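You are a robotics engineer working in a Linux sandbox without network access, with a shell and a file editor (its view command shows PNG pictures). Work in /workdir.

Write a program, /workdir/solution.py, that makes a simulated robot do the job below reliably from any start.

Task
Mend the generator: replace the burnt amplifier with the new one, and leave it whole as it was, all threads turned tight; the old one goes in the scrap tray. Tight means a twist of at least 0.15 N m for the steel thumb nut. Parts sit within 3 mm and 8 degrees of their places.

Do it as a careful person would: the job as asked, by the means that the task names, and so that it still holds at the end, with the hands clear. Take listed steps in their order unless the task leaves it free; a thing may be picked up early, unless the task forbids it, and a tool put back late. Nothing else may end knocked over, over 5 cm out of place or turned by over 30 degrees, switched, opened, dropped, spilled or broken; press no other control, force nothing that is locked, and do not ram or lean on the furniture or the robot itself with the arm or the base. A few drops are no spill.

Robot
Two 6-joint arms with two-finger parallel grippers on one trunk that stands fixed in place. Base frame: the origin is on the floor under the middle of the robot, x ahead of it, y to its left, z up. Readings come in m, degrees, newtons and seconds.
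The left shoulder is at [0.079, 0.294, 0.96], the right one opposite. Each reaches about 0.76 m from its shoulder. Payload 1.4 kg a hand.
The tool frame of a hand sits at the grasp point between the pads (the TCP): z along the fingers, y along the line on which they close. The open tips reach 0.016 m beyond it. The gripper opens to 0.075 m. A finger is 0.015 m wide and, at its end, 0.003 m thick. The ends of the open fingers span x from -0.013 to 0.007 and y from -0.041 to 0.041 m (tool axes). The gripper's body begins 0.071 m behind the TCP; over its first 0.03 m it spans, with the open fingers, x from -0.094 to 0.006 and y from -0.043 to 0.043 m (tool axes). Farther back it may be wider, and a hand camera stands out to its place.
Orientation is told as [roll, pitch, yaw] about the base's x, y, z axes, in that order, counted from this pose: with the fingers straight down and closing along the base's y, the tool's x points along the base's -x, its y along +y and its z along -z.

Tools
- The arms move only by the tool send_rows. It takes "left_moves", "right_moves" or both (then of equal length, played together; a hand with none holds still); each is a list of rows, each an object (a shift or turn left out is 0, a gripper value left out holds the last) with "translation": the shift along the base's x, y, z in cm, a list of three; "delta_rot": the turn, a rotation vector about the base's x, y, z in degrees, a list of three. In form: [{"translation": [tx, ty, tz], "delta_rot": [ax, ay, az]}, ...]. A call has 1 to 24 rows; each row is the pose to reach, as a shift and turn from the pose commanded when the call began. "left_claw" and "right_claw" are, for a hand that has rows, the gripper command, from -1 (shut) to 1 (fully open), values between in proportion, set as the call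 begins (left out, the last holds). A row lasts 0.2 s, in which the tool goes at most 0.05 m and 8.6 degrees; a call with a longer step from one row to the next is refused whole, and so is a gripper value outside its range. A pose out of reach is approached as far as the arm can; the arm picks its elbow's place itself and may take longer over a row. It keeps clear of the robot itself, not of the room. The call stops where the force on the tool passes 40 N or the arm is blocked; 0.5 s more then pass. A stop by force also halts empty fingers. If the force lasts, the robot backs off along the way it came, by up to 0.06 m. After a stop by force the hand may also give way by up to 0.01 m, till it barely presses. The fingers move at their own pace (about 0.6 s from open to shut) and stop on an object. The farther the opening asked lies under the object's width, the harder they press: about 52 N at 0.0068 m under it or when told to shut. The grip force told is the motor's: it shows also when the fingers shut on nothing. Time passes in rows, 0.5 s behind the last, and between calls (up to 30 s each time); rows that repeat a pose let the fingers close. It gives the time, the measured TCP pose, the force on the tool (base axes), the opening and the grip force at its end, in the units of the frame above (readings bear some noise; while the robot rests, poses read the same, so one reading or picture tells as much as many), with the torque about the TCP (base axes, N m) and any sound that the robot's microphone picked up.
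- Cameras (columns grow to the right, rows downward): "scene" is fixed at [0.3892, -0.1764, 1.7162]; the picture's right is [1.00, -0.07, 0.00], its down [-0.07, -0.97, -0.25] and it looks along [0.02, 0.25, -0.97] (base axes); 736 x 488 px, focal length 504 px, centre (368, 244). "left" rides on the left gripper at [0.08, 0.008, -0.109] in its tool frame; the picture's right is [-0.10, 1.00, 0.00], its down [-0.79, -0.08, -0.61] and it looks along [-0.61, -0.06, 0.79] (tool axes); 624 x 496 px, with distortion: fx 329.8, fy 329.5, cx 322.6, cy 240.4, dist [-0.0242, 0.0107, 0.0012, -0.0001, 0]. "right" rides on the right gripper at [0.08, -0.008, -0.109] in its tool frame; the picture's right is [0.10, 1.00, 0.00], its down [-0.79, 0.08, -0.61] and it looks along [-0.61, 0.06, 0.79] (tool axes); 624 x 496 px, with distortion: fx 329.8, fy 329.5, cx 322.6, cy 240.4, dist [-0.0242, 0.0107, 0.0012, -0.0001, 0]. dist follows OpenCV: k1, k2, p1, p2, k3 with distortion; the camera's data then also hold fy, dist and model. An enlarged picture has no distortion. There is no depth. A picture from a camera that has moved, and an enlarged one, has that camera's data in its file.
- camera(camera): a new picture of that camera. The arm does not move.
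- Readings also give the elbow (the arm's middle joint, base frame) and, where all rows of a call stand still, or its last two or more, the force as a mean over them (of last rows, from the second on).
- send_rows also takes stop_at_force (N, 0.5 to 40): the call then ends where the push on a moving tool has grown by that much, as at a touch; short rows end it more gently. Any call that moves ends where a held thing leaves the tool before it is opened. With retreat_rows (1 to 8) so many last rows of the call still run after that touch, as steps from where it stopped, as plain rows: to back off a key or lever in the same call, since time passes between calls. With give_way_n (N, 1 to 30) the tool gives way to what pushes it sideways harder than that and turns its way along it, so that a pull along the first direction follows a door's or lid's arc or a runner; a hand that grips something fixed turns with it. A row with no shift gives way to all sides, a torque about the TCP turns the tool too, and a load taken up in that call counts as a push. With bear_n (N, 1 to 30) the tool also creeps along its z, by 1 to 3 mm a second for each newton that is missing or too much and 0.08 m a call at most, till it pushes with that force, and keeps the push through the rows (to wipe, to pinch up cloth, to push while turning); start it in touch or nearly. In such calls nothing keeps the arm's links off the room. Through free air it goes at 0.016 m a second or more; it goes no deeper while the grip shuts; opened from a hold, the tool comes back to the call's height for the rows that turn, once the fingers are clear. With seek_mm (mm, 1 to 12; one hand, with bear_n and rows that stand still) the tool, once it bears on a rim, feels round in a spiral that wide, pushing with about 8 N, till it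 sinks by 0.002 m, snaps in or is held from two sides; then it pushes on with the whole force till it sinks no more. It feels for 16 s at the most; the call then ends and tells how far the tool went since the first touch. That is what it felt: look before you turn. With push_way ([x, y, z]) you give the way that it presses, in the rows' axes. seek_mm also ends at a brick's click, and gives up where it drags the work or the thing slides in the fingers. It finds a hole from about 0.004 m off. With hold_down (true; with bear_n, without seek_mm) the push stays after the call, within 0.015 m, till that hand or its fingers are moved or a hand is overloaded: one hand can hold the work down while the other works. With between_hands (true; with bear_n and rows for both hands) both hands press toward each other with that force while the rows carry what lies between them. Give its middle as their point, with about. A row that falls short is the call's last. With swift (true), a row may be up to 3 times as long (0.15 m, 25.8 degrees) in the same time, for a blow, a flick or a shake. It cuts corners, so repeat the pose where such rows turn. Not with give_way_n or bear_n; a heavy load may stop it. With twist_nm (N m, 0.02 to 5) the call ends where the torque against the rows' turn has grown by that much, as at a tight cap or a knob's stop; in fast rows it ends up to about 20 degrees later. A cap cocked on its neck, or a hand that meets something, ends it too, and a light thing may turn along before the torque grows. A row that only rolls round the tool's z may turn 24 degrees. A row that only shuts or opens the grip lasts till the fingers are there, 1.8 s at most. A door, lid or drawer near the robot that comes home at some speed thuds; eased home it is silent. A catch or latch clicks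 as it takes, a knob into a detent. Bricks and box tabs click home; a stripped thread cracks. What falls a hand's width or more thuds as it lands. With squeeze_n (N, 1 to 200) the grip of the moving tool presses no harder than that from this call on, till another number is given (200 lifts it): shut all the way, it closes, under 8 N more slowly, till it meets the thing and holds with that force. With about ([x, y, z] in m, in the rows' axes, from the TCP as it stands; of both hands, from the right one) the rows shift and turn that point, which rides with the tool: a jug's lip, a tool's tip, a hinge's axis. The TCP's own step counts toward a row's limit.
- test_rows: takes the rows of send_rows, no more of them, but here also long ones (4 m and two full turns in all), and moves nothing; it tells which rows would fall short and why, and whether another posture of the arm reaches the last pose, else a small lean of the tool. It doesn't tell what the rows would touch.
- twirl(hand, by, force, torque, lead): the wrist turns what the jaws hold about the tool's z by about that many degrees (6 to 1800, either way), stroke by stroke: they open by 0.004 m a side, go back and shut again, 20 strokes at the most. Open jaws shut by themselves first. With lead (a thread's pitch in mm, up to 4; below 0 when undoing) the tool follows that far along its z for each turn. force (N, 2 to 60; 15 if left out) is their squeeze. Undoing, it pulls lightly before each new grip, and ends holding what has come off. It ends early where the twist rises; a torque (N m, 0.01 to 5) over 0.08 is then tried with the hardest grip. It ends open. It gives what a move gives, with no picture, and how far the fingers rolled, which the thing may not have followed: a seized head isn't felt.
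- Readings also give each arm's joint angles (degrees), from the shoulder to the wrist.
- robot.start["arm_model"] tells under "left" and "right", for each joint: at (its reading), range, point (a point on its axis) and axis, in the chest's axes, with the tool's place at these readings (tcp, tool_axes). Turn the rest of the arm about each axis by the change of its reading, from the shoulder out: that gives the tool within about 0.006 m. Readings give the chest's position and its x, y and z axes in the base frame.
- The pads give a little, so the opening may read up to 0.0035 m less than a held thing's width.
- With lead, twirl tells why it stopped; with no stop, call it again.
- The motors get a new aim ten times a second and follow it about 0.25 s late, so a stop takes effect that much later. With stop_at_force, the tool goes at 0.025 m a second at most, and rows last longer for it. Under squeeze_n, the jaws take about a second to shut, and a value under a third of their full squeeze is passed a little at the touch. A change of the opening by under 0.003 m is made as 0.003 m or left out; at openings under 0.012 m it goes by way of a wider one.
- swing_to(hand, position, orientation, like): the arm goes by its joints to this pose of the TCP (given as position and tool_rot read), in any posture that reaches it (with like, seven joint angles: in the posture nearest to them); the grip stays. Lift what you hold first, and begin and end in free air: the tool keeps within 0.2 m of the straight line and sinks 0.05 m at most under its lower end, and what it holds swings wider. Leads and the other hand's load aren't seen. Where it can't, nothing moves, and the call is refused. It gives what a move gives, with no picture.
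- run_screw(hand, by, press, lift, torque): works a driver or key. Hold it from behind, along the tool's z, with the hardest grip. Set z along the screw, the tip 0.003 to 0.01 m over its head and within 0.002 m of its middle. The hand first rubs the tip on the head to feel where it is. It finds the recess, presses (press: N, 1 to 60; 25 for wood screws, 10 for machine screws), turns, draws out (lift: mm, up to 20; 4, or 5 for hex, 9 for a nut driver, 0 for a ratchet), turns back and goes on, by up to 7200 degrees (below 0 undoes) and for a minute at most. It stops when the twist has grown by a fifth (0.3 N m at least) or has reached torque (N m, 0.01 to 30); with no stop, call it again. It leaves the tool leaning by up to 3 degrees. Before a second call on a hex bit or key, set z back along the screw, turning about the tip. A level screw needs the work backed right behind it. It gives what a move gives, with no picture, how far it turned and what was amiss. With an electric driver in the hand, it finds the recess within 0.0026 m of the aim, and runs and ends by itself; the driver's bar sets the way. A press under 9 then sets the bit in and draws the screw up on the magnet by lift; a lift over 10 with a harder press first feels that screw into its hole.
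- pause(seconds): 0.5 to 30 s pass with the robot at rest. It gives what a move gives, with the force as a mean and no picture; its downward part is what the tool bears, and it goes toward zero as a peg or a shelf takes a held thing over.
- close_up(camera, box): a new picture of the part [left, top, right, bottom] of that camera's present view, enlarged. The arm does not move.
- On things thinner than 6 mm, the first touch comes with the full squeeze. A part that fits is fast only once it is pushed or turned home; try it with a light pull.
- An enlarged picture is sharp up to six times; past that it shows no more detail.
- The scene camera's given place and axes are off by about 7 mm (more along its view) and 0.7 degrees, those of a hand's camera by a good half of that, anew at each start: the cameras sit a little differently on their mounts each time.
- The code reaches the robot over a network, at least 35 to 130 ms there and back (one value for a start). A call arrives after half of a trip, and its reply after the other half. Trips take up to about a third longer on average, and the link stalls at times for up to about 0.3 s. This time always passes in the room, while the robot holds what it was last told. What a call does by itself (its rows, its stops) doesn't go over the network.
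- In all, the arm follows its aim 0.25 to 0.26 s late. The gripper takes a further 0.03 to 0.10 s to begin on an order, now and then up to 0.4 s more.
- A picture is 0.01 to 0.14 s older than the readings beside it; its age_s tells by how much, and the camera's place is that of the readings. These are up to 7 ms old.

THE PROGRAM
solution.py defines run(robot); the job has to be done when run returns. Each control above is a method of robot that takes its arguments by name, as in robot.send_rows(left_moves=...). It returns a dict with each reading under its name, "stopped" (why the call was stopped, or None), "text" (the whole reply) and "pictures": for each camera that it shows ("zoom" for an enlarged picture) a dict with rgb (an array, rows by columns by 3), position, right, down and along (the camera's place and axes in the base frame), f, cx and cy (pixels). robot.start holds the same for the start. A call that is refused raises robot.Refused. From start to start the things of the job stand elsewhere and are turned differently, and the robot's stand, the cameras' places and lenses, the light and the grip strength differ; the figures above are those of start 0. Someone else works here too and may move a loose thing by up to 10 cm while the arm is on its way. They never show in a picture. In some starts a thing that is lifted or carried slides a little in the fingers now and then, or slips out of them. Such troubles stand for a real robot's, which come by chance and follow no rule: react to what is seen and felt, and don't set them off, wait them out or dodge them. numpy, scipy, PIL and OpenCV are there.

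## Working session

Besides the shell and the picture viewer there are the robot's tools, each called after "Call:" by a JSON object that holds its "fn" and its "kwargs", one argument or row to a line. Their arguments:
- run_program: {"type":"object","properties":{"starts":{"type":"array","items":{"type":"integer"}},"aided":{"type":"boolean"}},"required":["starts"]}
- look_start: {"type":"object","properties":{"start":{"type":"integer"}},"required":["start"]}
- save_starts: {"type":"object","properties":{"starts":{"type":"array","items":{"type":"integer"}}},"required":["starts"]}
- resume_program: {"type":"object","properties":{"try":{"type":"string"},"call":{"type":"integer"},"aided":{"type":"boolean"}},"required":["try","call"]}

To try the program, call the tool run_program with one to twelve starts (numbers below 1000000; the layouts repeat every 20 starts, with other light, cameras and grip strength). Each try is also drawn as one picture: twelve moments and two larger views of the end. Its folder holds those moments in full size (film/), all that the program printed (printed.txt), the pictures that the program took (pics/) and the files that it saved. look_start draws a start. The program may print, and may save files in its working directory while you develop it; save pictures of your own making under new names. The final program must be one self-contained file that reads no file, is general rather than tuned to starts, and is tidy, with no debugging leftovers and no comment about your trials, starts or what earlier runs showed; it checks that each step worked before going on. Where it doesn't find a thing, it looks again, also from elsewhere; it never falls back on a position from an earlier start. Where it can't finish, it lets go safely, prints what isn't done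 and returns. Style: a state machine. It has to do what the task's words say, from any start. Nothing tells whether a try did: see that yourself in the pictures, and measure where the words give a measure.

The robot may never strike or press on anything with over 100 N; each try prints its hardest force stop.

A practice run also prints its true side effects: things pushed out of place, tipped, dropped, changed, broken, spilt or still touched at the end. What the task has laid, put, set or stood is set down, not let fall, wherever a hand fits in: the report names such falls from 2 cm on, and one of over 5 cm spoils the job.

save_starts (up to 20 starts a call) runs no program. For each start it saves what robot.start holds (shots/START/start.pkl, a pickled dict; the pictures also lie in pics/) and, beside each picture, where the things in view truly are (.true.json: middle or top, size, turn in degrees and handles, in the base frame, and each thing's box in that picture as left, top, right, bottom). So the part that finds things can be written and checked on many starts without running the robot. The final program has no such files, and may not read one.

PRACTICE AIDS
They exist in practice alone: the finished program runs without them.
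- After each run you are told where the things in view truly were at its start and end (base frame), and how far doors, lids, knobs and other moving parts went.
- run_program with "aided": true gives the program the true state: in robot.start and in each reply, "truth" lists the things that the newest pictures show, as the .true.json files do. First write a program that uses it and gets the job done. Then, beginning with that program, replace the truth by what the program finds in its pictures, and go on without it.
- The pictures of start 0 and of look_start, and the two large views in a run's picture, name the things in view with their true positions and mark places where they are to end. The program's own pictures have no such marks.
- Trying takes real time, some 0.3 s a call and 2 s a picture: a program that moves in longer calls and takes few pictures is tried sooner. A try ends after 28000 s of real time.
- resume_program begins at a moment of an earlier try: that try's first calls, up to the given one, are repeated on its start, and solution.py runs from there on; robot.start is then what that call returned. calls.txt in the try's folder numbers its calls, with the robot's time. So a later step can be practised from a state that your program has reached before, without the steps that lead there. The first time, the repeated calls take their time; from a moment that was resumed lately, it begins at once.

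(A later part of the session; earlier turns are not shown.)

```bash
cd /workdir && cat src/e_bench.py src/f_plan.py
```

```text
# ------------------------------------------------------------------------------------- bench

@dataclass(eq=False)
class Thing:
    name: str
    kind: Kind
    seat: tuple = None          # its place in the generator
    fitted: bool = False
    rise: float = 0.0           # how far a nut is up its thread
    fallen: bool = False        # it left the fingers by itself and has not been taken up since
    pose: np.ndarray = None     # in the world, while it lies loose
    grip: np.ndarray = None     # in the tool frame, while it is held


class Generator:
    """The case and whatever is fitted on top of it, as one thing."""

    name, fitted, fallen = "generator", False, False

    def __init__(self, cover, knobs, nuts):
        self.cover, self.parts = cover, [cover, *knobs, *nuts]
        self.pose = self.grip = None
        self.home = None        # where it stood before it was drawn near

    def outline(self, eye):
        places = {part: part.seat + part.rise * UP for part in self.parts if part.fitted}
        return np.vstack([shifted(part.kind.outline(eye - place), place) for part, place in places.items()])

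    @property
    def kind(self):
        if not self.cover.fitted:
            return OPEN_CASE
        patches = [shifted(part.kind.patches, part.seat) for part in self.parts if part.fitted and part.kind is not NUT]
        return replace(OPEN_CASE, period=360, outline=self.outline, patches=np.vstack(patches), span=7)


class Bench:
    """What is known of the things on the bench, and the looking that keeps it true."""

    MIDDLE, CELL, CELLS = np.array([400.0, 50.0, 0.0]), 4.0, 130    # of the map of the mat

    def __init__(self, robot):
        self.robot = robot
        self.arms = [Arm(robot, side) for side in ("left", "right")]
        self.cover = Thing("cover", COVER, COVER_SEAT, True)
        self.knobs = [Thing(f"{name} knob", KNOB, seat, True) for name, seat in zip(("pitch", "volume"), KNOB_SEATS)]
        self.nuts = [Thing(f"{name} nut", NUT, seat, True) for name, seat in zip(("left", "right"), NUT_SEATS)]
        self.burnt = Thing("burnt amplifier", BURNT_AMPLIFIER, AMPLIFIER_SEAT, True)
        self.new = Thing("new amplifier", NEW_AMPLIFIER, AMPLIFIER_SEAT)
        self.tray = Thing("scrap tray", TRAY)
        self.generator = Generator(self.cover, self.knobs, self.nuts)
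        self.things = [self.generator, self.cover, *self.knobs, *self.nuts, self.burnt, self.new, self.tray]
        self.cells = self.MIDDLE + grid(self.CELLS, self.CELL)
        self.bare = np.zeros(self.cells.shape[:2], bool)    # where the mat itself was seen
        self.overview = None                                # the last whole picture of the scene
        self.working = None                                 # the arm that is over the bench

    def seat_of(self, thing):
        return self.generator.pose @ frame(thing.seat)

    def pose_of(self, thing):
        return raised(self.seat_of(thing), thing.rise) if thing.fitted else thing.pose

    def standing(self, but=None):
        """The things that stand on the bench by themselves."""
        return [thing for thing in self.things if thing is not but and thing.pose is not None
                and not thing.fitted and not thing.fallen and thing.grip is None]

    def nearest_arm(self, pose):
        return min(self.arms, key=lambda arm: length(pose[:2, 3] - arm.foot))

    # ---- the map of the mat

    def lookup(self, layer, points):
        index = np.round((points - self.MIDDLE)[..., :2] / self.CELL).astype(int) + self.CELLS
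        column, row = np.moveaxis(np.clip(index, 0, 2 * self.CELLS), -1, 0)
        return layer[row, column]

    def footprint(self, pose, size):
        return (abs(carry(invert(pose), self.cells)[..., :2]) < np.array(size[:2]) / 2).all(-1)

    def depth_in(self, layer):
        """For each cell, how far it lies inside the marked ones."""
        return self.CELL * cv2.distanceTransform(layer.astype(np.uint8), cv2.DIST_L2, 5)

    def beyond_mat(self):
        """For each cell, how far it lies outside the mat."""
        mat = np.full(self.bare.shape, not self.bare.any(), np.uint8)
        if self.bare.any():
            cv2.fillConvexPoly(mat, cv2.convexHull(cv2.findNonZero(self.bare.astype(np.uint8))), 1)
        return self.depth_in(mat == 0)

    def chart(self, picture):
        """Adds to the map what has the colour of the mat round the generator and hangs together with it."""
        colours = picture.squarely(self.cells)
        under = self.footprint(self.generator.pose, OPEN_CASE.size)
        sample = colours[(self.bare | self.footprint(self.generator.pose, (260, 200))) & ~under]
        sample = sample[np.isfinite(sample[:, 0])]
        if len(sample) < 100:
            return
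        off = np.nan_to_num(colours - np.median(sample, 0), nan=9)
        alike = (np.ptp(off, axis=-1) < 0.13) & (abs(off.mean(-1)) < 0.55)
        alike = cv2.morphologyEx(alike.astype(np.uint8), cv2.MORPH_OPEN, np.ones((3, 3), np.uint8))
        near = self.footprint(self.generator.pose, np.add(OPEN_CASE.size, 16))
        labels = cv2.connectedComponents((alike | self.bare | near).astype(np.uint8))[1]
        mat = (labels == labels[under][0]).astype(np.uint8)
        self.bare = cv2.morphologyEx(mat, cv2.MORPH_CLOSE, np.ones((3, 3), np.uint8)) > 0

    # ---- points of view

    def scene(self, around=None):
        """A picture from the fixed camera; with points of the world, an enlarged one of these."""
        if around is None:
            self.overview = Picture(self.robot.camera(camera="scene")["pictures"]["scene"])
            return self.overview
        box = self.overview.box_round(around, 12)
        return Picture(self.robot.close_up(camera="scene", box=box)["pictures"]["zoom"])

    def view(self, arm, around=None):
        picture = arm.picture(around)
        if arm.held is not None:
            picture.hide(carry(arm.pose @ arm.held.grip, box_corners(arm.held.kind.size)))
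        return picture

    def vantage(self, arm, point, height, swing=0.0):
        """A pose of the hand from which its camera looks outwards at a point, leaning if that is far."""
        lean, shift = np.array(list(product((0, 12, 24, 36), (0, 25, 50, *range(-40, -281, -40)))), float).T
        back = 10 + height * np.tan(np.radians(lean)) - np.minimum(shift, 0)
        place = np.outer(np.maximum(shift, 0), (1, 0, 0)) + point * (1, 1, 0) + height * UP
        poses = (level(place, arm.bearing(point)) @ frame(np.outer(back, (-1, 0, 0)), turn(np.outer(lean, (0, -1, 0))))
                 @ hand_down((0, 0, 0), swing))
        return poses[np.argmin(lean + 0.6 * abs(shift) + 50 * np.maximum(4 - arm.reach(poses)[0], 0))]

    def lookouts(self, arm):
        """Poses from which an arm sees the bench: from close to its foot, then all round the generator."""
        side = np.sign(arm.foot[1])
        poses = [level((*arm.foot, 0), -bearing * side) @ hand_down((210, 0, 200)) for bearing in (50, 0)]
        if self.generator.pose is not None:
            poses += [self.vantage(arm, self.generator.pose[:3, 3], 170, swing) for swing in (0, -55, 55, -100, 100)]
        return poses

    def rest(self, arm):
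        """Takes an arm back and to its own side, out of the way."""
        side = np.sign(arm.foot[1])
        pose = hand_down((*(arm.foot + (130, 150 * side)), 205), 49 * side)
        if length(arm.pose[:3, 3] - pose[:3, 3]) > 50:
            arm.travel(pose)

    def employ(self, arm):
        """Makes room for an arm."""
        for other in self.arms:
            if other is not arm:
                self.rest(other)
        self.working = arm

    def calibrate(self, arm):
        """Pins down an arm's offsets by three views of the generator."""
        for height, swing in ((150, 0), (130, 45), (130, -45), (115, 0), (170, 25), (170, -25)):
            if arm.looks < 3:
                self.employ(arm)
                with suppress(Trouble):
                    arm.travel(self.vantage(arm, self.generator.pose[:3, 3], height, swing), opening=70)
                    self.chart(self.sight(arm))
        if arm.looks < 3:
            raise Trouble(f"the {arm.side} camera gets no clear view of the generator")

    # ---- the generator, which also tells each arm where its hand is

    def sight(self, arm, disturbed=False):
        """Looks at the generator from the hand. That corrects the hand's pose, or else, where the
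        generator may have moved or plainly has, the generator's."""
        generator, kind = self.generator, self.generator.kind
        picture = self.view(arm)
        found = fit(picture, kind.outline, generator.pose, 5, [3, 3, 3, 1, 1, 1])
        if arm.looks < 2 or disturbed or not found.good:
            found = self.match(picture, kind, generator.pose, [15, 15, 15, 5, 5, 5], 140, range(-45, 46, 3))
        if not found.good:
            raise Trouble("the generator is not in view")
        surprise = gap(found.pose, generator.pose)
        if arm.looks >= 3 and (disturbed or length(surprise[:2]) > 5 or abs(surprise[5]) > 1.5):
            generator.pose = on_mat(found.pose)
        correction = generator.pose @ invert(found.pose)
        arm.learn(correction @ arm.pose)
        picture.pose = correction @ picture.pose
        return picture

    # ---- loose, fitted and held things

    def match(self, picture, kind, guess, doubt, radius=0, yaws=(0,)):
        """The best fit of a thing from a guess; with a radius, also from searches round the guess,
        there and nearer to and farther from the camera."""
        doubt = np.multiply(doubt, (1, 1, 1, 1, 1, 1 if kind.period else 0.001))
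        sight, fits = picture.pose[:3, 3] - guess[:3, 3], []
        for nearer in (None, 0, -1, 1, -2, 2) if radius else (None,):
            start = guess
            if nearer is not None:
                plane = frame(nearer * doubt[2] * sight / length(sight)) @ guess
                start = search(picture, kind.patches, kind.span, plane, radius, yaws if kind.period else (0,))[1]
            fits += [fit(picture, kind.outline, start @ level((x, y, 0), yaw), kind.reach, doubt, kind.rough)
                     for x, y, yaw in kind.aliases]
            best = max(fits, key=lambda found: found.matched * found.seen ** 0.3)
            if best.good and best.matched > 0.85:
                break
        return best

    def measure(self, look, thing, guess, leeway=1.0, evidence=0.15):
        """Takes the exact pose of a loose thing from an enlarged picture, if it is near the guess."""
        kind = thing.kind
        picture = look(carry(guess, box_corners(np.add(kind.size, (16, 16, 0)))))
        found = self.match(picture, kind, guess, leeway * np.array([5, 5, 3, .7, .7, 6]), 8, range(-9, 10, 3))
        sure = found.matched > kind.likeness and found.matched * found.seen > evidence
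        if sure:
            thing.pose = level(found.pose[:3, 3], yaw_of(found.pose))
        return sure

    def detect(self, look, picture, thing, around, radius, leeway=1.0):
        """Searches a picture for a loose thing, and checks the likeliest places enlarged.

        The search is in the plane of the given pose: on the mat, or else on top of the generator.
        """
        kind, rejected, generator = thing.kind, [], self.generator
        if around[2, 3] > TRAY_FLOOR:
            region = self.footprint(generator.pose, OPEN_CASE.size)
            others = [part for part in generator.parts if part.fitted and part.kind is kind]
        else:
            region = self.beyond_mat() < 30
            others = [other for other in self.standing(but=thing) if (other, thing) != (self.tray, self.burnt)]
        picture = copy(picture)
        picture.hidden = picture.hidden.copy()
        for other in others:
            picture.hide(carry(self.pose_of(other), box_corners(other.kind.size)))

        def allowed(places):
            apart = [length(places - place, axis=-1) > kind.size[1] / 2 for place in rejected]
            return np.all([self.lookup(region, places), *apart], 0)

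        yaws = np.arange(-kind.period / 2, kind.period / 2, 6) if kind.period else [0]
        while len(rejected) < 5:
            score, guess = search(picture, kind.patches, kind.span, around, radius, yaws, allowed)
            if score < 0.22:
                break
            if self.measure(look, thing, guess, leeway, 0.4):
                return True
            rejected.append(guess[:3, 3])
        return False

    def find(self, thing):
        """Looks over the whole bench for a thing, with one camera after the other."""
        around = level(self.MIDDLE, 0 if thing.pose is None else yaw_of(thing.pose))
        if self.detect(self.scene, self.scene(), thing, around, 400, 2):
            return
        for arm in sorted(self.arms, key=lambda arm: -arm.looks):
            self.employ(arm)
            for pose in self.lookouts(arm):
                with suppress(Trouble):
                    arm.travel(pose, opening=70)
                if self.detect(partial(self.view, arm), self.view(arm), thing, around, 400, 2 if arm.looks else 7):
                    return
            self.rest(arm)
            if self.detect(self.scene, self.scene(), thing, around, 400, 2):
                return
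        raise Trouble(f"the {thing.name} is nowhere to be seen")

    def inspect(self, arm, thing):
        """Measures a loose thing from above; it may have been moved since it was last seen."""
        floors = (0, COVER_SEAT[2] + 3 if self.cover.fitted else AMPLIFIER_SEAT[2]) if thing.fallen else (0,)
        for swing in (0, 50, -50)[:2 + thing.fallen]:
            height = (85 if thing.kind.size[0] < 50 else 125) + abs(swing) + 30 * thing.fallen
            arm.travel(self.vantage(arm, thing.pose[:3, 3], height, swing), opening=70)
            picture = self.view(arm)
            if any(self.detect(partial(self.view, arm), picture, thing, raised(on_mat(thing.pose), floor), 140,
                               1 + 3 * thing.fallen) for floor in floors):
                return
        self.find(thing)
        raise Trouble(f"the {thing.name} was not where it had been")

    def offset_of(self, arm, thing):
        """How far a part in the generator is from its seat; None if it is not seen there."""
        seat = self.pose_of(thing)
        picture = self.view(arm, carry(seat, box_corners(np.add(thing.kind.size, (12, 12, 0)))))
        found = self.match(picture, thing.kind, seat, [.5, .5, 4, 1, 1, 1])
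        return gap(found.pose, seat) if found.good else None

    def regard(self, arm):
        """Measures how the held thing sits in the fingers."""
        kind, guess = arm.held.kind, arm.pose @ arm.held.grip
        picture = arm.picture(carry(guess, box_corners(np.add(kind.size, (12, 12, 0)))))
        doubt = [3, 3, 3, 2, 2, 2]
        found = self.match(picture, kind, guess, doubt)
        if not found.good:
            found = self.match(picture, kind, guess, np.multiply(doubt, (3, 3, 1, 3, 3, 3)), 15)
        if found.good:
            arm.held.grip = invert(arm.pose) @ found.pose
        return found.good


# ---------------------------------------------------------------------------------- planning

def grasps(kind, leaning):
    """Poses of the hand, in a thing's frame, in which it holds the thing; and for each of them
    those from which it can shut on it, as the pads set a slightly slanting thing straight."""
    yaws = (0, 180) if kind.period == 180 and kind.width < 30 else range(0, 360, 15)
    yaw, pitch = np.array(list(product(yaws, range(-42, 43, 7) if leaning else (0,))), float).T
    roll = np.array((0, -7, 7, -14, 14) if leaning and len(yaws) == 2 else (0,), float)
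    lift = lambda angle, half: np.outer(half * abs(np.sin(np.radians(angle))), UP)
    tips = hand_down(kind.hold - TIP * UP + lift(pitch, 6), yaw) @ frame(axes=turn(np.outer(pitch, (0, 1, 0))))
    slanting = frame(lift(roll, kind.width / 2)) @ tips[:, None] @ frame(axes=turn(np.outer(roll, (1, 0, 0))))
    return tips @ frame(-TIP * UP), slanting @ frame(-TIP * UP)


class Planner:
    """Chooses arms, grasps and places by their cost; what cannot be done costs NEVER."""

    NEVER = 1000.0
    RELAY = 45.0                # of laying a thing down on its way and taking it anew
    CROSSBAR = 135.0            # the robot's own beam overhangs the bench up to this x

    def __init__(self, bench):
        self.bench = bench

    def obstacles(self, target, seated):
        """Pose, size and corner radius of what stands in the way of a hand at the target."""
        bench, solids = self.bench, []
        for part in bench.generator.parts:
            if part is bench.cover and target is bench.generator or seated and (part is target or not part.fitted):
                continue
            if part is bench.cover:
                solids.append((bench.seat_of(part) @ frame((*BOSS, 0)), (48, 48, 17), 24))
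            else:
                solids.append((bench.seat_of(part), part.kind.size, part.kind.size[0] / 2))
        for thing in () if seated else bench.standing(but=target):
            x, y, z = thing.kind.size
            if thing is bench.tray:
                solids += [(thing.pose @ frame((s * (x / 2 - 2), 0, 0)), (4, y, z), 0) for s in (-1, 1)]
                solids += [(thing.pose @ frame((0, s * (y / 2 - 2), 0)), (x, 4, z), 0) for s in (-1, 1)]
            else:
                solids.append((thing.pose, (x, y, min(z, NUT_SEATS[0][2])), 0))
        return solids

    def cost(self, arm, poses, target, seated=False):
        """Of taking the open hand down to each of the poses."""
        shape, poses = poses.shape[:-2], poses.reshape(-1, 4, 4)
        costs = np.full(len(poses), self.NEVER)
        near = np.flatnonzero(length(poses[:, :2, 3] - arm.foot, axis=1) < 520 + 5 * lean_of(poses))
        if len(near):
            room, wrist = arm.reach(poses[near])
            near, room, wrist = near[room > 1], room[room > 1], wrist[room > 1]
            costs[near] = (lean_of(poses[near]) + 0.04 * abs(wrist) + np.maximum(8 - room, 0)
                           + self.crowding(poses[near], target, seated))
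        return np.minimum(costs, self.NEVER).reshape(shape)

    def crowding(self, poses, target, seated):
        bench = self.bench
        points = carry(poses, np.unique(hand_points(target.kind.opening).round(), axis=0))
        clearance = np.minimum(points[..., 0] - self.CROSSBAR, points[..., 2] + 6).min(-1)
        for pose, size, radius in self.obstacles(target, seated):
            local = carry(invert(pose), points)
            beside = length(np.maximum(abs(local[..., :2]) - np.array(size[:2]) / 2 + radius, 0), axis=-1) - radius
            clearance = np.minimum(clearance, np.maximum(beside, local[..., 2] - size[2]).min(-1))
        low_over_unknown = ((points[..., 2] < 9) & ~bench.lookup(bench.bare, points)).any(-1)
        astray = np.maximum(bench.lookup(bench.beyond_mat(), points).max(-1) - 30, 0)
        return np.where(clearance < 1, self.NEVER, 4 * np.maximum(7 - clearance, 0) + 12 * low_over_unknown + astray / 5)

    def setting(self, arm, thing, holds, goals, seated):
        """Cost of setting a thing at each of the goals (poses, penalties) with each hold."""
        costs = np.full((len(holds), len(goals[0])), self.NEVER)
        usable = lean_of(holds) < (6 if seated else 90)
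        costs[usable] = self.cost(arm, goals[0] @ holds[usable, None], thing, seated) + goals[1]
        return costs

    def taking(self, thing, arms, onward=None):
        """The best arm and grasp for a thing; onward: for each arm, what each hold costs later."""
        holds, approaches = grasps(thing.kind, leaning=True)
        usable = lean_of(approaches) < (1 if thing.fitted else 90)
        costs = np.full((len(arms), *usable.shape), self.NEVER)
        for cost, arm in zip(costs, arms):
            cost[usable] = self.cost(arm, self.bench.pose_of(thing) @ approaches[usable], thing, thing.fitted)
            cost += 8 * (arm is not self.bench.working)
            if onward is not None:
                cost += np.minimum(onward[arm], self.RELAY + np.min(list(onward.values())))[:, None]
        if costs.min() >= self.NEVER:
            raise Trouble(f"no hand can get at the {thing.name}")
        index, hold, slant = np.unravel_index(costs.argmin(), costs.shape)
        return arms[index], holds[hold], approaches[hold, slant]

    def elbow_room(self, thing, poses, keep_free=()):
        """How much bare mat a thing would have all round it at each of the poses."""
        bench = self.bench
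        free = bench.bare.copy()
        for pose, size in [*keep_free, *((other.pose, other.kind.size) for other in bench.standing(but=thing))]:
            free &= ~bench.footprint(pose, size)
        points = (grid(5, 0.1) * thing.kind.size).reshape(-1, 3)
        return bench.lookup(bench.depth_in(free), carry(poses, points)).min(-1)

    def free_spots(self, thing, margin, yaws, keep_free=()):
        """Poses on the bare mat where a thing has that margin all round."""
        bench = self.bench
        every = np.s_[::2, ::2] if thing.kind.size[0] > 100 else np.s_[::4, ::4]
        places = bench.cells[every][bench.bare[every]]
        spots = level(places[:, None], yaw_of(bench.generator.pose) + np.array(yaws)).reshape(-1, 4, 4)
        return spots[self.elbow_room(thing, spots, keep_free) > margin]

    def parking(self, arm, thing, grasp, onward=None):
        """Where to lay a thing that the arm holds in that grasp; onward: the next arm and its grasp."""
        bench, keep_free = self.bench, []
        if thing is not bench.cover and bench.cover.fitted:
            spot = self.parking(arm, bench.cover, hand_down(COVER.hold))
            keep_free.append((spot, np.add(COVER.size, 24)))
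        for margin in (28, 18, 9) if thing is not bench.cover else (18, 10, 5):
            spots = self.free_spots(thing, margin, range(0, 360, 30), keep_free)
            away = sum(length(spots[:, :2, 3] - pose[:2, 3], axis=1) for pose in (bench.generator.pose, arm.pose))
            spots, away = spots[np.argsort(away)[:2400]], np.sort(away)[:2400]
            costs = self.cost(arm, spots @ grasp, thing) + away / 20
            if onward is not None:
                costs += self.cost(onward[0], spots @ onward[1], thing)
            if len(spots) and costs.min() < self.NEVER:
                return spots[costs.argmin()]
        raise Trouble(f"there is no room for the {thing.name}")

    def seats(self, thing):
        """The poses in which a part is at home; a knob is best put back as it was turned."""
        yaws = np.arange(0, 360, thing.kind.period or 30)
        turned = np.minimum(yaws, 360 - yaws) if thing.kind is KNOB else 0 * yaws
        return self.bench.seat_of(thing) @ level((0, 0, 0), yaws), np.minimum(turned, 30)

    def tray_places(self):
        """Poses for the burnt amplifier on the floor of the tray, and what speaks against each."""
        offsets = [(0, 0), (-12, 0), (12, 0), (0, -9), (0, 9)]
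        x, y, yaw, tilt = np.array([(*offset, yaw, tilt) for offset, yaw, tilt
                                    in product(offsets, range(0, 360, 30), (0, -11, 11, -22, 22))], float).T
        height = TRAY_FLOOR + BURNT_AMPLIFIER.size[0] / 2 * abs(np.sin(np.radians(tilt)))
        places = level(np.column_stack([x, y, height]), yaw) @ frame(axes=turn(np.outer(tilt, (0, 1, 0))))
        return on_mat(self.bench.tray.pose) @ places, abs(tilt) / 2 + np.hypot(x, y) / 2

    def stroke_range(self, arm, place):
        """The widest sweep of the hand's yaw about a point."""
        yaws = arm.bearing(place) + np.arange(-130, 131, 2.0)
        barred = np.flatnonzero(np.r_[True, arm.reach(hand_down(place, yaws))[0] < 1, True])
        widest = np.diff(barred).argmax()
        if barred[widest + 1] - barred[widest] < 30:
            raise Trouble("a nut is out of reach")
        return yaws[barred[widest]], yaws[barred[widest + 1] - 2]

    def workplace(self, arm):
        """The nearest pose of the generator at which the arm can turn both nuts freely."""
        generator = self.bench.generator
        spots = np.concatenate([[generator.pose], self.free_spots(generator, 6, [0])])
        away = length(spots[:, :2, 3] - generator.pose[:2, 3], axis=1)
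        ways = moved(generator.pose, np.multiply.outer((.25, .5, .75), gap(spots, generator.pose)))
        passable = (away == 0) | (away < 180) & (self.elbow_room(generator, ways).min(0) > 0)
        spots, away = spots[passable], away[passable]
        places = carry(spots, np.add(NUT_SEATS, NUT.hold))[:, :, None]
        room = arm.reach(hand_down(places, arm.bearing(places) + (-70, 0, 70)))[0].min((1, 2))
        if room[0] > 8:
            return generator.pose
        return spots[np.argmin(away + 20 * np.maximum(16 - room, 0))]
```

```bash
cd /workdir && cat src/g_hands.py src/h_job.py
```

```text
# ------------------------------------------------------------------------------------ skills

class Hands:
    """What the arms do with things. Each skill checks its outcome and raises Trouble if it failed."""

    TIGHT = 0.27                # N m
    WEIGHT = 13.0               # N, of the generator
    MOST_STROKES = 24
    SQUEEZE = 28                # N: the pads slip on a nut before the whole generator turns
    TRIALS = [(0, 0), (0, 0), (0, -1), (0, 1), (0, 0), (1, 0), (-1, 0), (0, 0)]     # aims, in units of the play
    SLIDE = 0.7                 # a part that the soft arm presses down slides outwards by about this

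    def __init__(self, bench):
        self.bench, self.planner = bench, Planner(bench)

    # ---- taking and laying

    def approach(self, arm, thing, grasp):
        """Brings the open fingers round a thing, looking once more on the way and at the end."""
        bench = self.bench

        def look():
            if thing.fitted or thing is bench.generator:
                bench.sight(arm)
            elif not bench.measure(partial(bench.view, arm), thing, thing.pose) and lean_of(grasp) < 12:
                raise Trouble(f"the {thing.name} has been moved")
            return bench.pose_of(thing) @ grasp

        arm.travel(raised(bench.pose_of(thing) @ grasp, 24), True, thing.kind.opening)
        goal = look()
        if length((goal - arm.pose)[:2, 3]) > 20:
            raise Trouble(f"the {thing.name} has been moved")
        if length((goal - arm.pose)[:2, 3]) > 3:
            arm.settle(raised(goal, 22), 2)
        arm.settle(goal, 1.5)
        goal = look()
        miss = length((goal - arm.pose)[:3, 3])
        if miss > 6:
            raise Trouble(f"the fingers did not get round the {thing.name}")
        if miss > 2:
            arm.settle(goal, 1.5)

    def shut_on(self, arm, thing, hold, squeeze=200):
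        grip = invert(hold)
        grip[::2, 3] = (invert(arm.pose) @ self.bench.pose_of(thing))[::2, 3]
        arm.grip(0, squeeze)
        if abs(arm.opening - thing.kind.width) > 3:
            arm.grip(thing.kind.opening)
            raise Trouble(f"the fingers missed the {thing.name}")
        arm.held, thing.grip, thing.fallen = thing, grip, False

    def let_go(self, arm):
        thing, arm.held = arm.held, None
        thing.grip = None
        arm.grip(thing.kind.opening)

    def check_hold(self, arm):
        if not arm.holding:
            raise Trouble(f"the {arm.held.name} slipped out of the fingers")

    def take(self, thing, onward=None):
        """Picks a thing up, or pulls it out of its seat; gives the arm that holds it."""
        arm = self.planner.taking(thing, self.bench.arms, onward)[0]
        self.bench.employ(arm)
        if not thing.fitted:
            self.bench.inspect(arm, thing)
        _, hold, grasp = self.planner.taking(thing, [arm], onward)
        self.approach(arm, thing, grasp)
        self.shut_on(arm, thing, hold)
        if thing.fitted:
            self.pull_out(arm)
        return arm

    def pull_out(self, arm):
        thing, start = arm.held, arm.pose
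        if thing.kind.snaps:
            arm.ease(start, 5, -12)
        if arm.pose[2, 3] < start[2, 3] + thing.kind.entry + 5:
            arm.ease(raised(start, thing.kind.entry + 10), 3, -1)
        self.check_hold(arm)
        if arm.pose[2, 3] < start[2, 3] + thing.kind.entry:
            raise Trouble(f"the {thing.name} does not come off")
        thing.fitted, thing.rise = False, 0.0

    def lay(self, arm, place):
        """Sets the held thing down gently."""
        thing = arm.held
        arm.travel(raised(place, 14 + 14 * (thing is self.bench.burnt)) @ invert(thing.grip))
        self.check_hold(arm)
        self.bench.regard(arm)
        goal = place @ invert(thing.grip)
        arm.ease(goal, 4, 2)
        self.check_hold(arm)
        if arm.pose[2, 3] > goal[2, 3] + 7:
            self.bench.bare &= ~self.bench.footprint(place, thing.kind.size)
            raise Trouble(f"something is in the way of the {thing.name}")
        thing.pose = on_mat(arm.pose @ thing.grip)
        self.let_go(arm)
        arm.go(raised(goal, 30), 15)

    def park(self, arm, onward=None):
        self.lay(arm, self.planner.parking(arm, arm.held, invert(arm.held.grip), onward))

    def fetch(self, thing, goals, seated):
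        """Gets a thing into a hand that can set it at one of the goals, if need be by way of the
        mat; gives the arm and that goal."""
        planner, holds = self.planner, grasps(thing.kind, leaning=True)[0]
        onward = {arm: planner.setting(arm, thing, holds, goals, seated).min(1) for arm in self.bench.arms}
        best = min(onward, key=lambda arm: onward[arm].min() + 8 * (arm is not self.bench.working))
        if onward[best].min() >= planner.NEVER:
            raise Trouble(f"no hand reaches the place for the {thing.name}")
        for _ in range(3):
            arm = self.take(thing, onward)
            costs = planner.setting(arm, thing, invert(thing.grip)[None], goals, seated)[0]
            if costs.min() < onward[best].min() + planner.RELAY + 10:
                return arm, goals[0][costs.argmin()]
            self.park(arm, (best, holds[onward[best].argmin()]))
        raise Trouble(f"the {thing.name} cannot be held as needed")

    # ---- fitting

    def insert(self, thing):
        """Fetches a part and slides it onto its studs or into its sockets; gives the arm, which still holds it."""
        bench, kind = self.bench, thing.kind
        arm, seat = self.fetch(thing, self.planner.seats(thing), seated=True)
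        seat = invert(bench.generator.pose) @ seat

        def hand_at(height, offset=(0, 0)):
            return bench.generator.pose @ frame((*offset, height)) @ seat @ invert(thing.grip)

        def part_at(hand):
            return (invert(bench.generator.pose) @ hand @ thing.grip)[:3, 3] - thing.seat

        def look():
            if thing is not bench.cover:
                bench.sight(arm)

        def line_up(aim, dip):
            """Hovers where the dip takes the part to the aim; gives where it will land."""
            for _ in range(4):
                arm.ease(moved(hand_at(kind.entry, aim), 3.5 * dip / dip[2]))
                look()
                now, later = part_at(arm.pose), part_at(moved(arm.pose, dip))
                landing = (now + (now[2] - kind.entry) / (now[2] - later[2]) * (later - now))[:2]
                if length(landing - aim) < 0.7 * kind.play and 0.5 < now[2] - kind.entry < 7:
                    break
            return landing

        arm.travel(hand_at(kind.entry + 10), calm=True)
        outwards = arm.bearing(arm.pose[:3, 3]) - yaw_of(bench.generator.pose)
        slide = self.SLIDE * turn(outwards * UP)[:2, 0]
        for trial, spot in enumerate(kind.play * np.array(self.TRIALS)):
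            self.check_hold(arm)
            look()
            bench.regard(arm)
            dip = arm.shoulder_stroke()
            landing = line_up(spot - slide, dip)
            arm.heard.clear()
            arm.send(moved(arm.command, np.outer((.5, 1, 1.5, 1.5, 2, 2.5, 2.5), dip)))
            arm.ease(hand_at(kind.entry - kind.lead - 3, spot), 2, min(kind.push, 5))
            self.check_hold(arm)
            look()
            place = part_at(arm.pose)
            sunk = kind.entry - place[2] + 0.1 * trial > kind.lead
            if sunk and length(place[:2]) < 4 and self.push_home(arm, hand_at(kind.rest)):
                return arm
            slide += np.clip(place[:2] - landing - slide, -2, 2) / 2
            arm.ease(hand_at(kind.entry + 8), 4, -1)
        raise Trouble(f"the {thing.name} does not go in")

    def push_home(self, arm, goal):
        """Pushes the held part down, a push fit harder and harder; tells whether it went home."""
        thing = arm.held
        thing.fitted, thing.rise = True, thing.kind.rest
        for more in (0, 6, 12):
            arm.ease(goal, 4, thing.kind.push + more)
            self.check_hold(arm)
            if "snap" in arm.heard or not thing.kind.snaps:
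                break
        else:
            thing.fitted = False
        arm.ease(arm.pose, 8, 0)
        return thing.fitted

    def leave(self, arm):
        """Lets go of a part in the generator and sees that it is at home."""
        thing = arm.held
        self.let_go(arm)
        arm.go(raised(arm.pose, 30), 15)
        self.bench.sight(arm)
        offset = self.bench.offset_of(arm, thing)
        if offset is None or length(offset[:3]) > 2:
            raise Trouble(f"the {thing.name} is not at home")

    def fit_part(self, thing):
        self.leave(self.insert(thing))

    # ---- the nuts

    def over(self, nut, yaw):
        return hand_down(carry(self.bench.pose_of(nut), [NUT.hold])[0] + UP, yaw)

    def regrip(self, arm, nut, yaw, squeeze):
        """Opens, turns the hand back to the start of a stroke, and shuts on the nut again."""
        arm.held = nut.grip = None
        start = self.over(nut, yaw)
        by = (arm.posture(start)[0][5] - arm.joints[5]) * np.sign(arm.axes[5, 2])
        rows = list(arm.aim(arm.rolling(raised(self.over(nut, yaw - by), 5), by, 22)))
        arm.send([arm.command] * 3 + rows + arm.ending(arm.aim(start), True), NUT.opening, swift=True, squeeze_n=200)
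        self.bench.sight(arm)
        if length((self.over(nut, yaw) - arm.pose)[:3, 3]) > 2.2:
            arm.settle(self.over(nut, yaw), 1.8)
        self.shut_on(arm, nut, hand_down(NUT.hold), squeeze)

    def stroke(self, arm, nut, by, step, force, **stop):
        """Turns a nut by the wrist, bearing on it with a force; tells whether the twist ended that."""
        wrist = arm.joints[5]
        poses = arm.rolling(self.over(nut, yaw_of(arm.pose)), by, step, by / 360 * THREAD_PITCH)
        stopped = arm.send(list(arm.aim(poses[[*range(len(poses)), -1]], force)), swift=True, **stop)
        self.check_hold(arm)
        turned = np.sign(by) * abs(arm.joints[5] - wrist)
        nut.rise = float(np.clip(nut.rise + turned / 360 * THREAD_PITCH, 0, THREAD_LENGTH))
        return stopped

    def come_to(self, nut, side):
        """Takes hold of a nut at one end of the wrist's sweep; gives the arm and both ends."""
        bench = self.bench
        arm = bench.nearest_arm(bench.generator.pose)
        bench.employ(arm)
        ends = self.planner.stroke_range(arm, self.over(nut, 0)[:3, 3])
        self.approach(arm, nut, invert(bench.pose_of(nut)) @ self.over(nut, ends[side]))
        self.shut_on(arm, nut, hand_down(NUT.hold), self.SQUEEZE)
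        return arm, *ends

    def unscrew(self, nut):
        """Turns a nut off its stud, pulling lightly so that it comes free at the end of the thread."""
        arm, low, high = self.come_to(nut, 0)
        for _ in range(self.MOST_STROKES):
            height = arm.pose[2, 3]
            if nut.rise < THREAD_LENGTH - 1.5:
                self.stroke(arm, nut, high - low, 22, 0)
            elif self.stroke(arm, nut, high - low, 18, -4, twist_nm=0.15) or nut.rise == THREAD_LENGTH:
                arm.ease(self.over(nut, yaw_of(arm.pose)), 3, -4)
            if arm.pose[2, 3] > height + 4:
                self.pull_out(arm)
                arm.grip(0)
                return arm
            self.regrip(arm, nut, low, self.SQUEEZE)
        raise Trouble(f"the {nut.name} does not come off")

    def screw_down(self, nut):
        """Turns a nut that sits on its stud until it is tight."""
        arm, low, high = self.come_to(nut, 1)
        for _ in range(self.MOST_STROKES):
            if nut.rise > 1.5:
                self.stroke(arm, nut, low - high, 22, 4 * (nut.rise > THREAD_LENGTH - 1))
            elif self.stroke(arm, nut, low - high, 18, 1, twist_nm=0.1):
                nut.rise = 0.0
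                self.regrip(arm, nut, (low + high) / 2 + 45, 200)
                if self.stroke(arm, nut, -90, 3, 1, twist_nm=self.TIGHT) and self.resists(arm, nut):
                    return self.leave(arm)
            self.regrip(arm, nut, high, self.SQUEEZE)
        raise Trouble(f"the {nut.name} does not get tight")

    def resists(self, arm, nut):
        """Whether a nut stands a twist well above the least that counts as tight."""
        return self.stroke(arm, nut, -12, 2, 1, twist_nm=0.75 * self.TIGHT)

    # ---- the generator as a whole

    def shift_generator(self, goal):
        """Skims the closed generator over the mat by its speaker; what it falls short by is added to the next aim."""
        bench, generator, aim = self.bench, self.bench.generator, goal
        for within in (8, 8, 12, 16, 20):
            miss = gap(goal, generator.pose)
            if length(miss[:2]) < within and abs(miss[5]) < within / 2:
                return
            arm, hold, grasp = self.planner.taking(generator, [bench.nearest_arm(generator.pose)])
            bench.employ(arm)
            self.approach(arm, generator, grasp)
            self.shut_on(arm, generator, hold)
            if generator.home is None:
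                generator.home = generator.pose
            arm.ease(raised(arm.pose, 8), 4, -self.WEIGHT)
            end = aim @ invert(generator.grip)
            end = frame(arm.ease(raised(end, 8), 6, -self.WEIGHT) * (1, 1, 0)) @ end
            arm.ease(raised(end, -4), 3, -self.WEIGHT)
            arm.ease(arm.pose, 4, 0)
            self.check_hold(arm)
            self.release_generator(arm)
            aim = moved(aim, np.clip(gap(goal, generator.pose), -10, 10))
        raise Trouble("the generator does not get to its place")

    def release_generator(self, arm):
        generator = self.bench.generator
        generator.pose = on_mat(arm.pose @ generator.grip)
        self.let_go(arm)
        arm.go(raised(arm.pose, 40), 15)
        self.bench.sight(arm, disturbed=True)

    # ---- after trouble

    def free(self, arm):
        """Empties a hand, and notes where a thing that slipped out of it has to be looked for."""
        bench, thing = self.bench, arm.held
        if thing is bench.generator:
            self.release_generator(arm)
        elif arm.holding and not thing.fitted:
            self.park(arm)
        else:
            slipped = not arm.holding
            thing.pose = on_mat(arm.pose @ thing.grip)
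            thing.fallen = not thing.fitted
            self.let_go(arm)
            if slipped and thing.fitted and thing is not bench.cover:
                arm.go(raised(arm.pose, 30), 15)
                bench.sight(arm)
                thing.fitted = bench.offset_of(arm, thing) is not None
                thing.fallen = not thing.fitted

    def rescue(self, thing):
        """Finds a thing that fell, takes it up and lays it in a clear place."""
        self.bench.inspect(self.bench.working, thing)
        self.park(self.take(thing))


# --------------------------------------------------------------------------------------- job

class State(Enum):
    SURVEY = "find the things"
    DRAW_NEAR = "bring the generator within reach"
    PULL_KNOBS = "pull off the knobs"
    UNDO_NUTS = "undo the nuts"
    LIFT_COVER = "lift off the cover"
    SCRAP_AMPLIFIER = "lay the burnt amplifier in the scrap tray"
    FIT_AMPLIFIER = "plug in the new amplifier"
    FIT_COVER = "put the cover on"
    TIGHTEN_NUTS = "turn the nuts on tight"
    FIT_KNOBS = "push the knobs on"
    PUT_BACK = "put the generator back in its place"
    DONE = "done"


class Job:
    """The state machine. The method of each state does what is left of its step and gives the next state."""

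    ATTEMPTS = 8

    def __init__(self, robot):
        self.robot = robot
        self.bench = Bench(robot)
        self.hands = Hands(self.bench)
        self.state = State.SURVEY
        self.failures = Counter()
        self.finished = set()           # nuts and knobs that are back for good

    def run(self):
        while self.state is not State.DONE and self.failures[self.state] < self.ATTEMPTS:
            try:
                self.recover()
                self.state = getattr(self, self.state.name.lower())()
            except (Trouble, self.robot.Refused) as trouble:
                print(f"Trouble in '{self.state.value}': {trouble}.")
                self.failures[self.state] += 1
        self.withdraw()

    def recover(self):
        """Empties the hands and clears up what fell, so that every state begins alike."""
        for arm in self.bench.arms:
            if arm.held is not None:
                self.hands.free(arm)
        for thing in self.bench.things:
            if thing.fallen:
                self.hands.rescue(thing)

    def withdraw(self):
        """Lets go, takes the arms away and tells what is left undone."""
        for arm, _ in product(self.bench.arms, range(3)):
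            with suppress(Trouble, self.robot.Refused):
                if arm.held is not None:
                    self.hands.free(arm)
                self.bench.rest(arm)
        left = [state.value for state in list(State)[list(State).index(self.state):-1]]
        print(f"Not done: {'; '.join(left)}." if left else "The generator is mended.")

    def survey(self):
        bench = self.bench
        if bench.generator.pose is None:
            bench.find(bench.generator)
        bench.generator.pose = on_mat(bench.generator.pose)
        arm = bench.nearest_arm(bench.generator.pose)
        for each in sorted(bench.arms, key=lambda each: each is arm):
            bench.calibrate(each)
        bench.employ(arm)
        for pose in bench.lookouts(arm)[4::-1]:
            with suppress(Trouble):
                arm.travel(pose)
            picture = bench.view(arm)
            for thing in (bench.tray, bench.new):
                if thing.pose is None:
                    bench.detect(partial(bench.view, arm), picture, thing, level(bench.MIDDLE), 400, 2)
            for thing in bench.standing():
                picture.hide(carry(thing.pose, box_corners(thing.kind.size)))
            bench.chart(picture)
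        for thing in (bench.tray, bench.new):
            if thing.pose is None:
                bench.find(thing)
        return State.DRAW_NEAR

    def draw_near(self):
        generator = self.bench.generator
        goal = self.hands.planner.workplace(self.bench.nearest_arm(generator.pose))
        if goal is not generator.pose:
            self.hands.shift_generator(goal)
        return State.PULL_KNOBS

    def pull_knobs(self):
        for knob in self.bench.knobs:
            if knob.fitted:
                self.hands.park(self.hands.take(knob))
        return State.UNDO_NUTS

    def undo_nuts(self):
        for nut in self.bench.nuts:
            if nut.fitted:
                self.hands.park(self.hands.unscrew(nut))
        return State.LIFT_COVER

    def lift_cover(self):
        if self.bench.cover.fitted:
            self.hands.park(self.hands.take(self.bench.cover))
        return State.SCRAP_AMPLIFIER

    def scrap_amplifier(self):
        if not self.scrapped():
            self.hands.lay(*self.hands.fetch(self.bench.burnt, self.hands.planner.tray_places(), seated=False))
            if not self.scrapped():
                raise Trouble("the burnt amplifier is not in the scrap tray")
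        return State.FIT_AMPLIFIER

    def scrapped(self):
        """Looks at the tray, and tells whether the burnt amplifier lies in it."""
        bench, burnt, tray = self.bench, self.bench.burnt, self.bench.tray
        arm = bench.nearest_arm(tray.pose)
        bench.employ(arm)
        bench.inspect(arm, tray)
        if burnt.fitted:
            return False
        bench.detect(partial(bench.view, arm), bench.view(arm), burnt, raised(on_mat(tray.pose), TRAY_FLOOR), 30)
        return (abs((invert(tray.pose) @ burnt.pose)[:2, 3]) < np.array(TRAY.size[:2]) / 2 - 12).all()

    def fit_amplifier(self):
        self.hands.fit_part(self.bench.new)
        return State.FIT_COVER

    def fit_cover(self):
        self.hands.fit_part(self.bench.cover)
        return State.TIGHTEN_NUTS

    def tighten_nuts(self):
        for nut in self.bench.nuts:
            if not nut.fitted:
                self.hands.fit_part(nut)
            if nut not in self.finished:
                self.hands.screw_down(nut)
                self.finished.add(nut)
        return State.FIT_KNOBS

    def fit_knobs(self):
        for knob in self.bench.knobs:
            if knob not in self.finished:
                self.hands.fit_part(knob)
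                self.finished.add(knob)
        return State.PUT_BACK

    def put_back(self):
        if self.bench.generator.home is not None:
            self.hands.shift_generator(self.bench.generator.home)
        return State.DONE


def run(robot):
    Job(robot).run()
```

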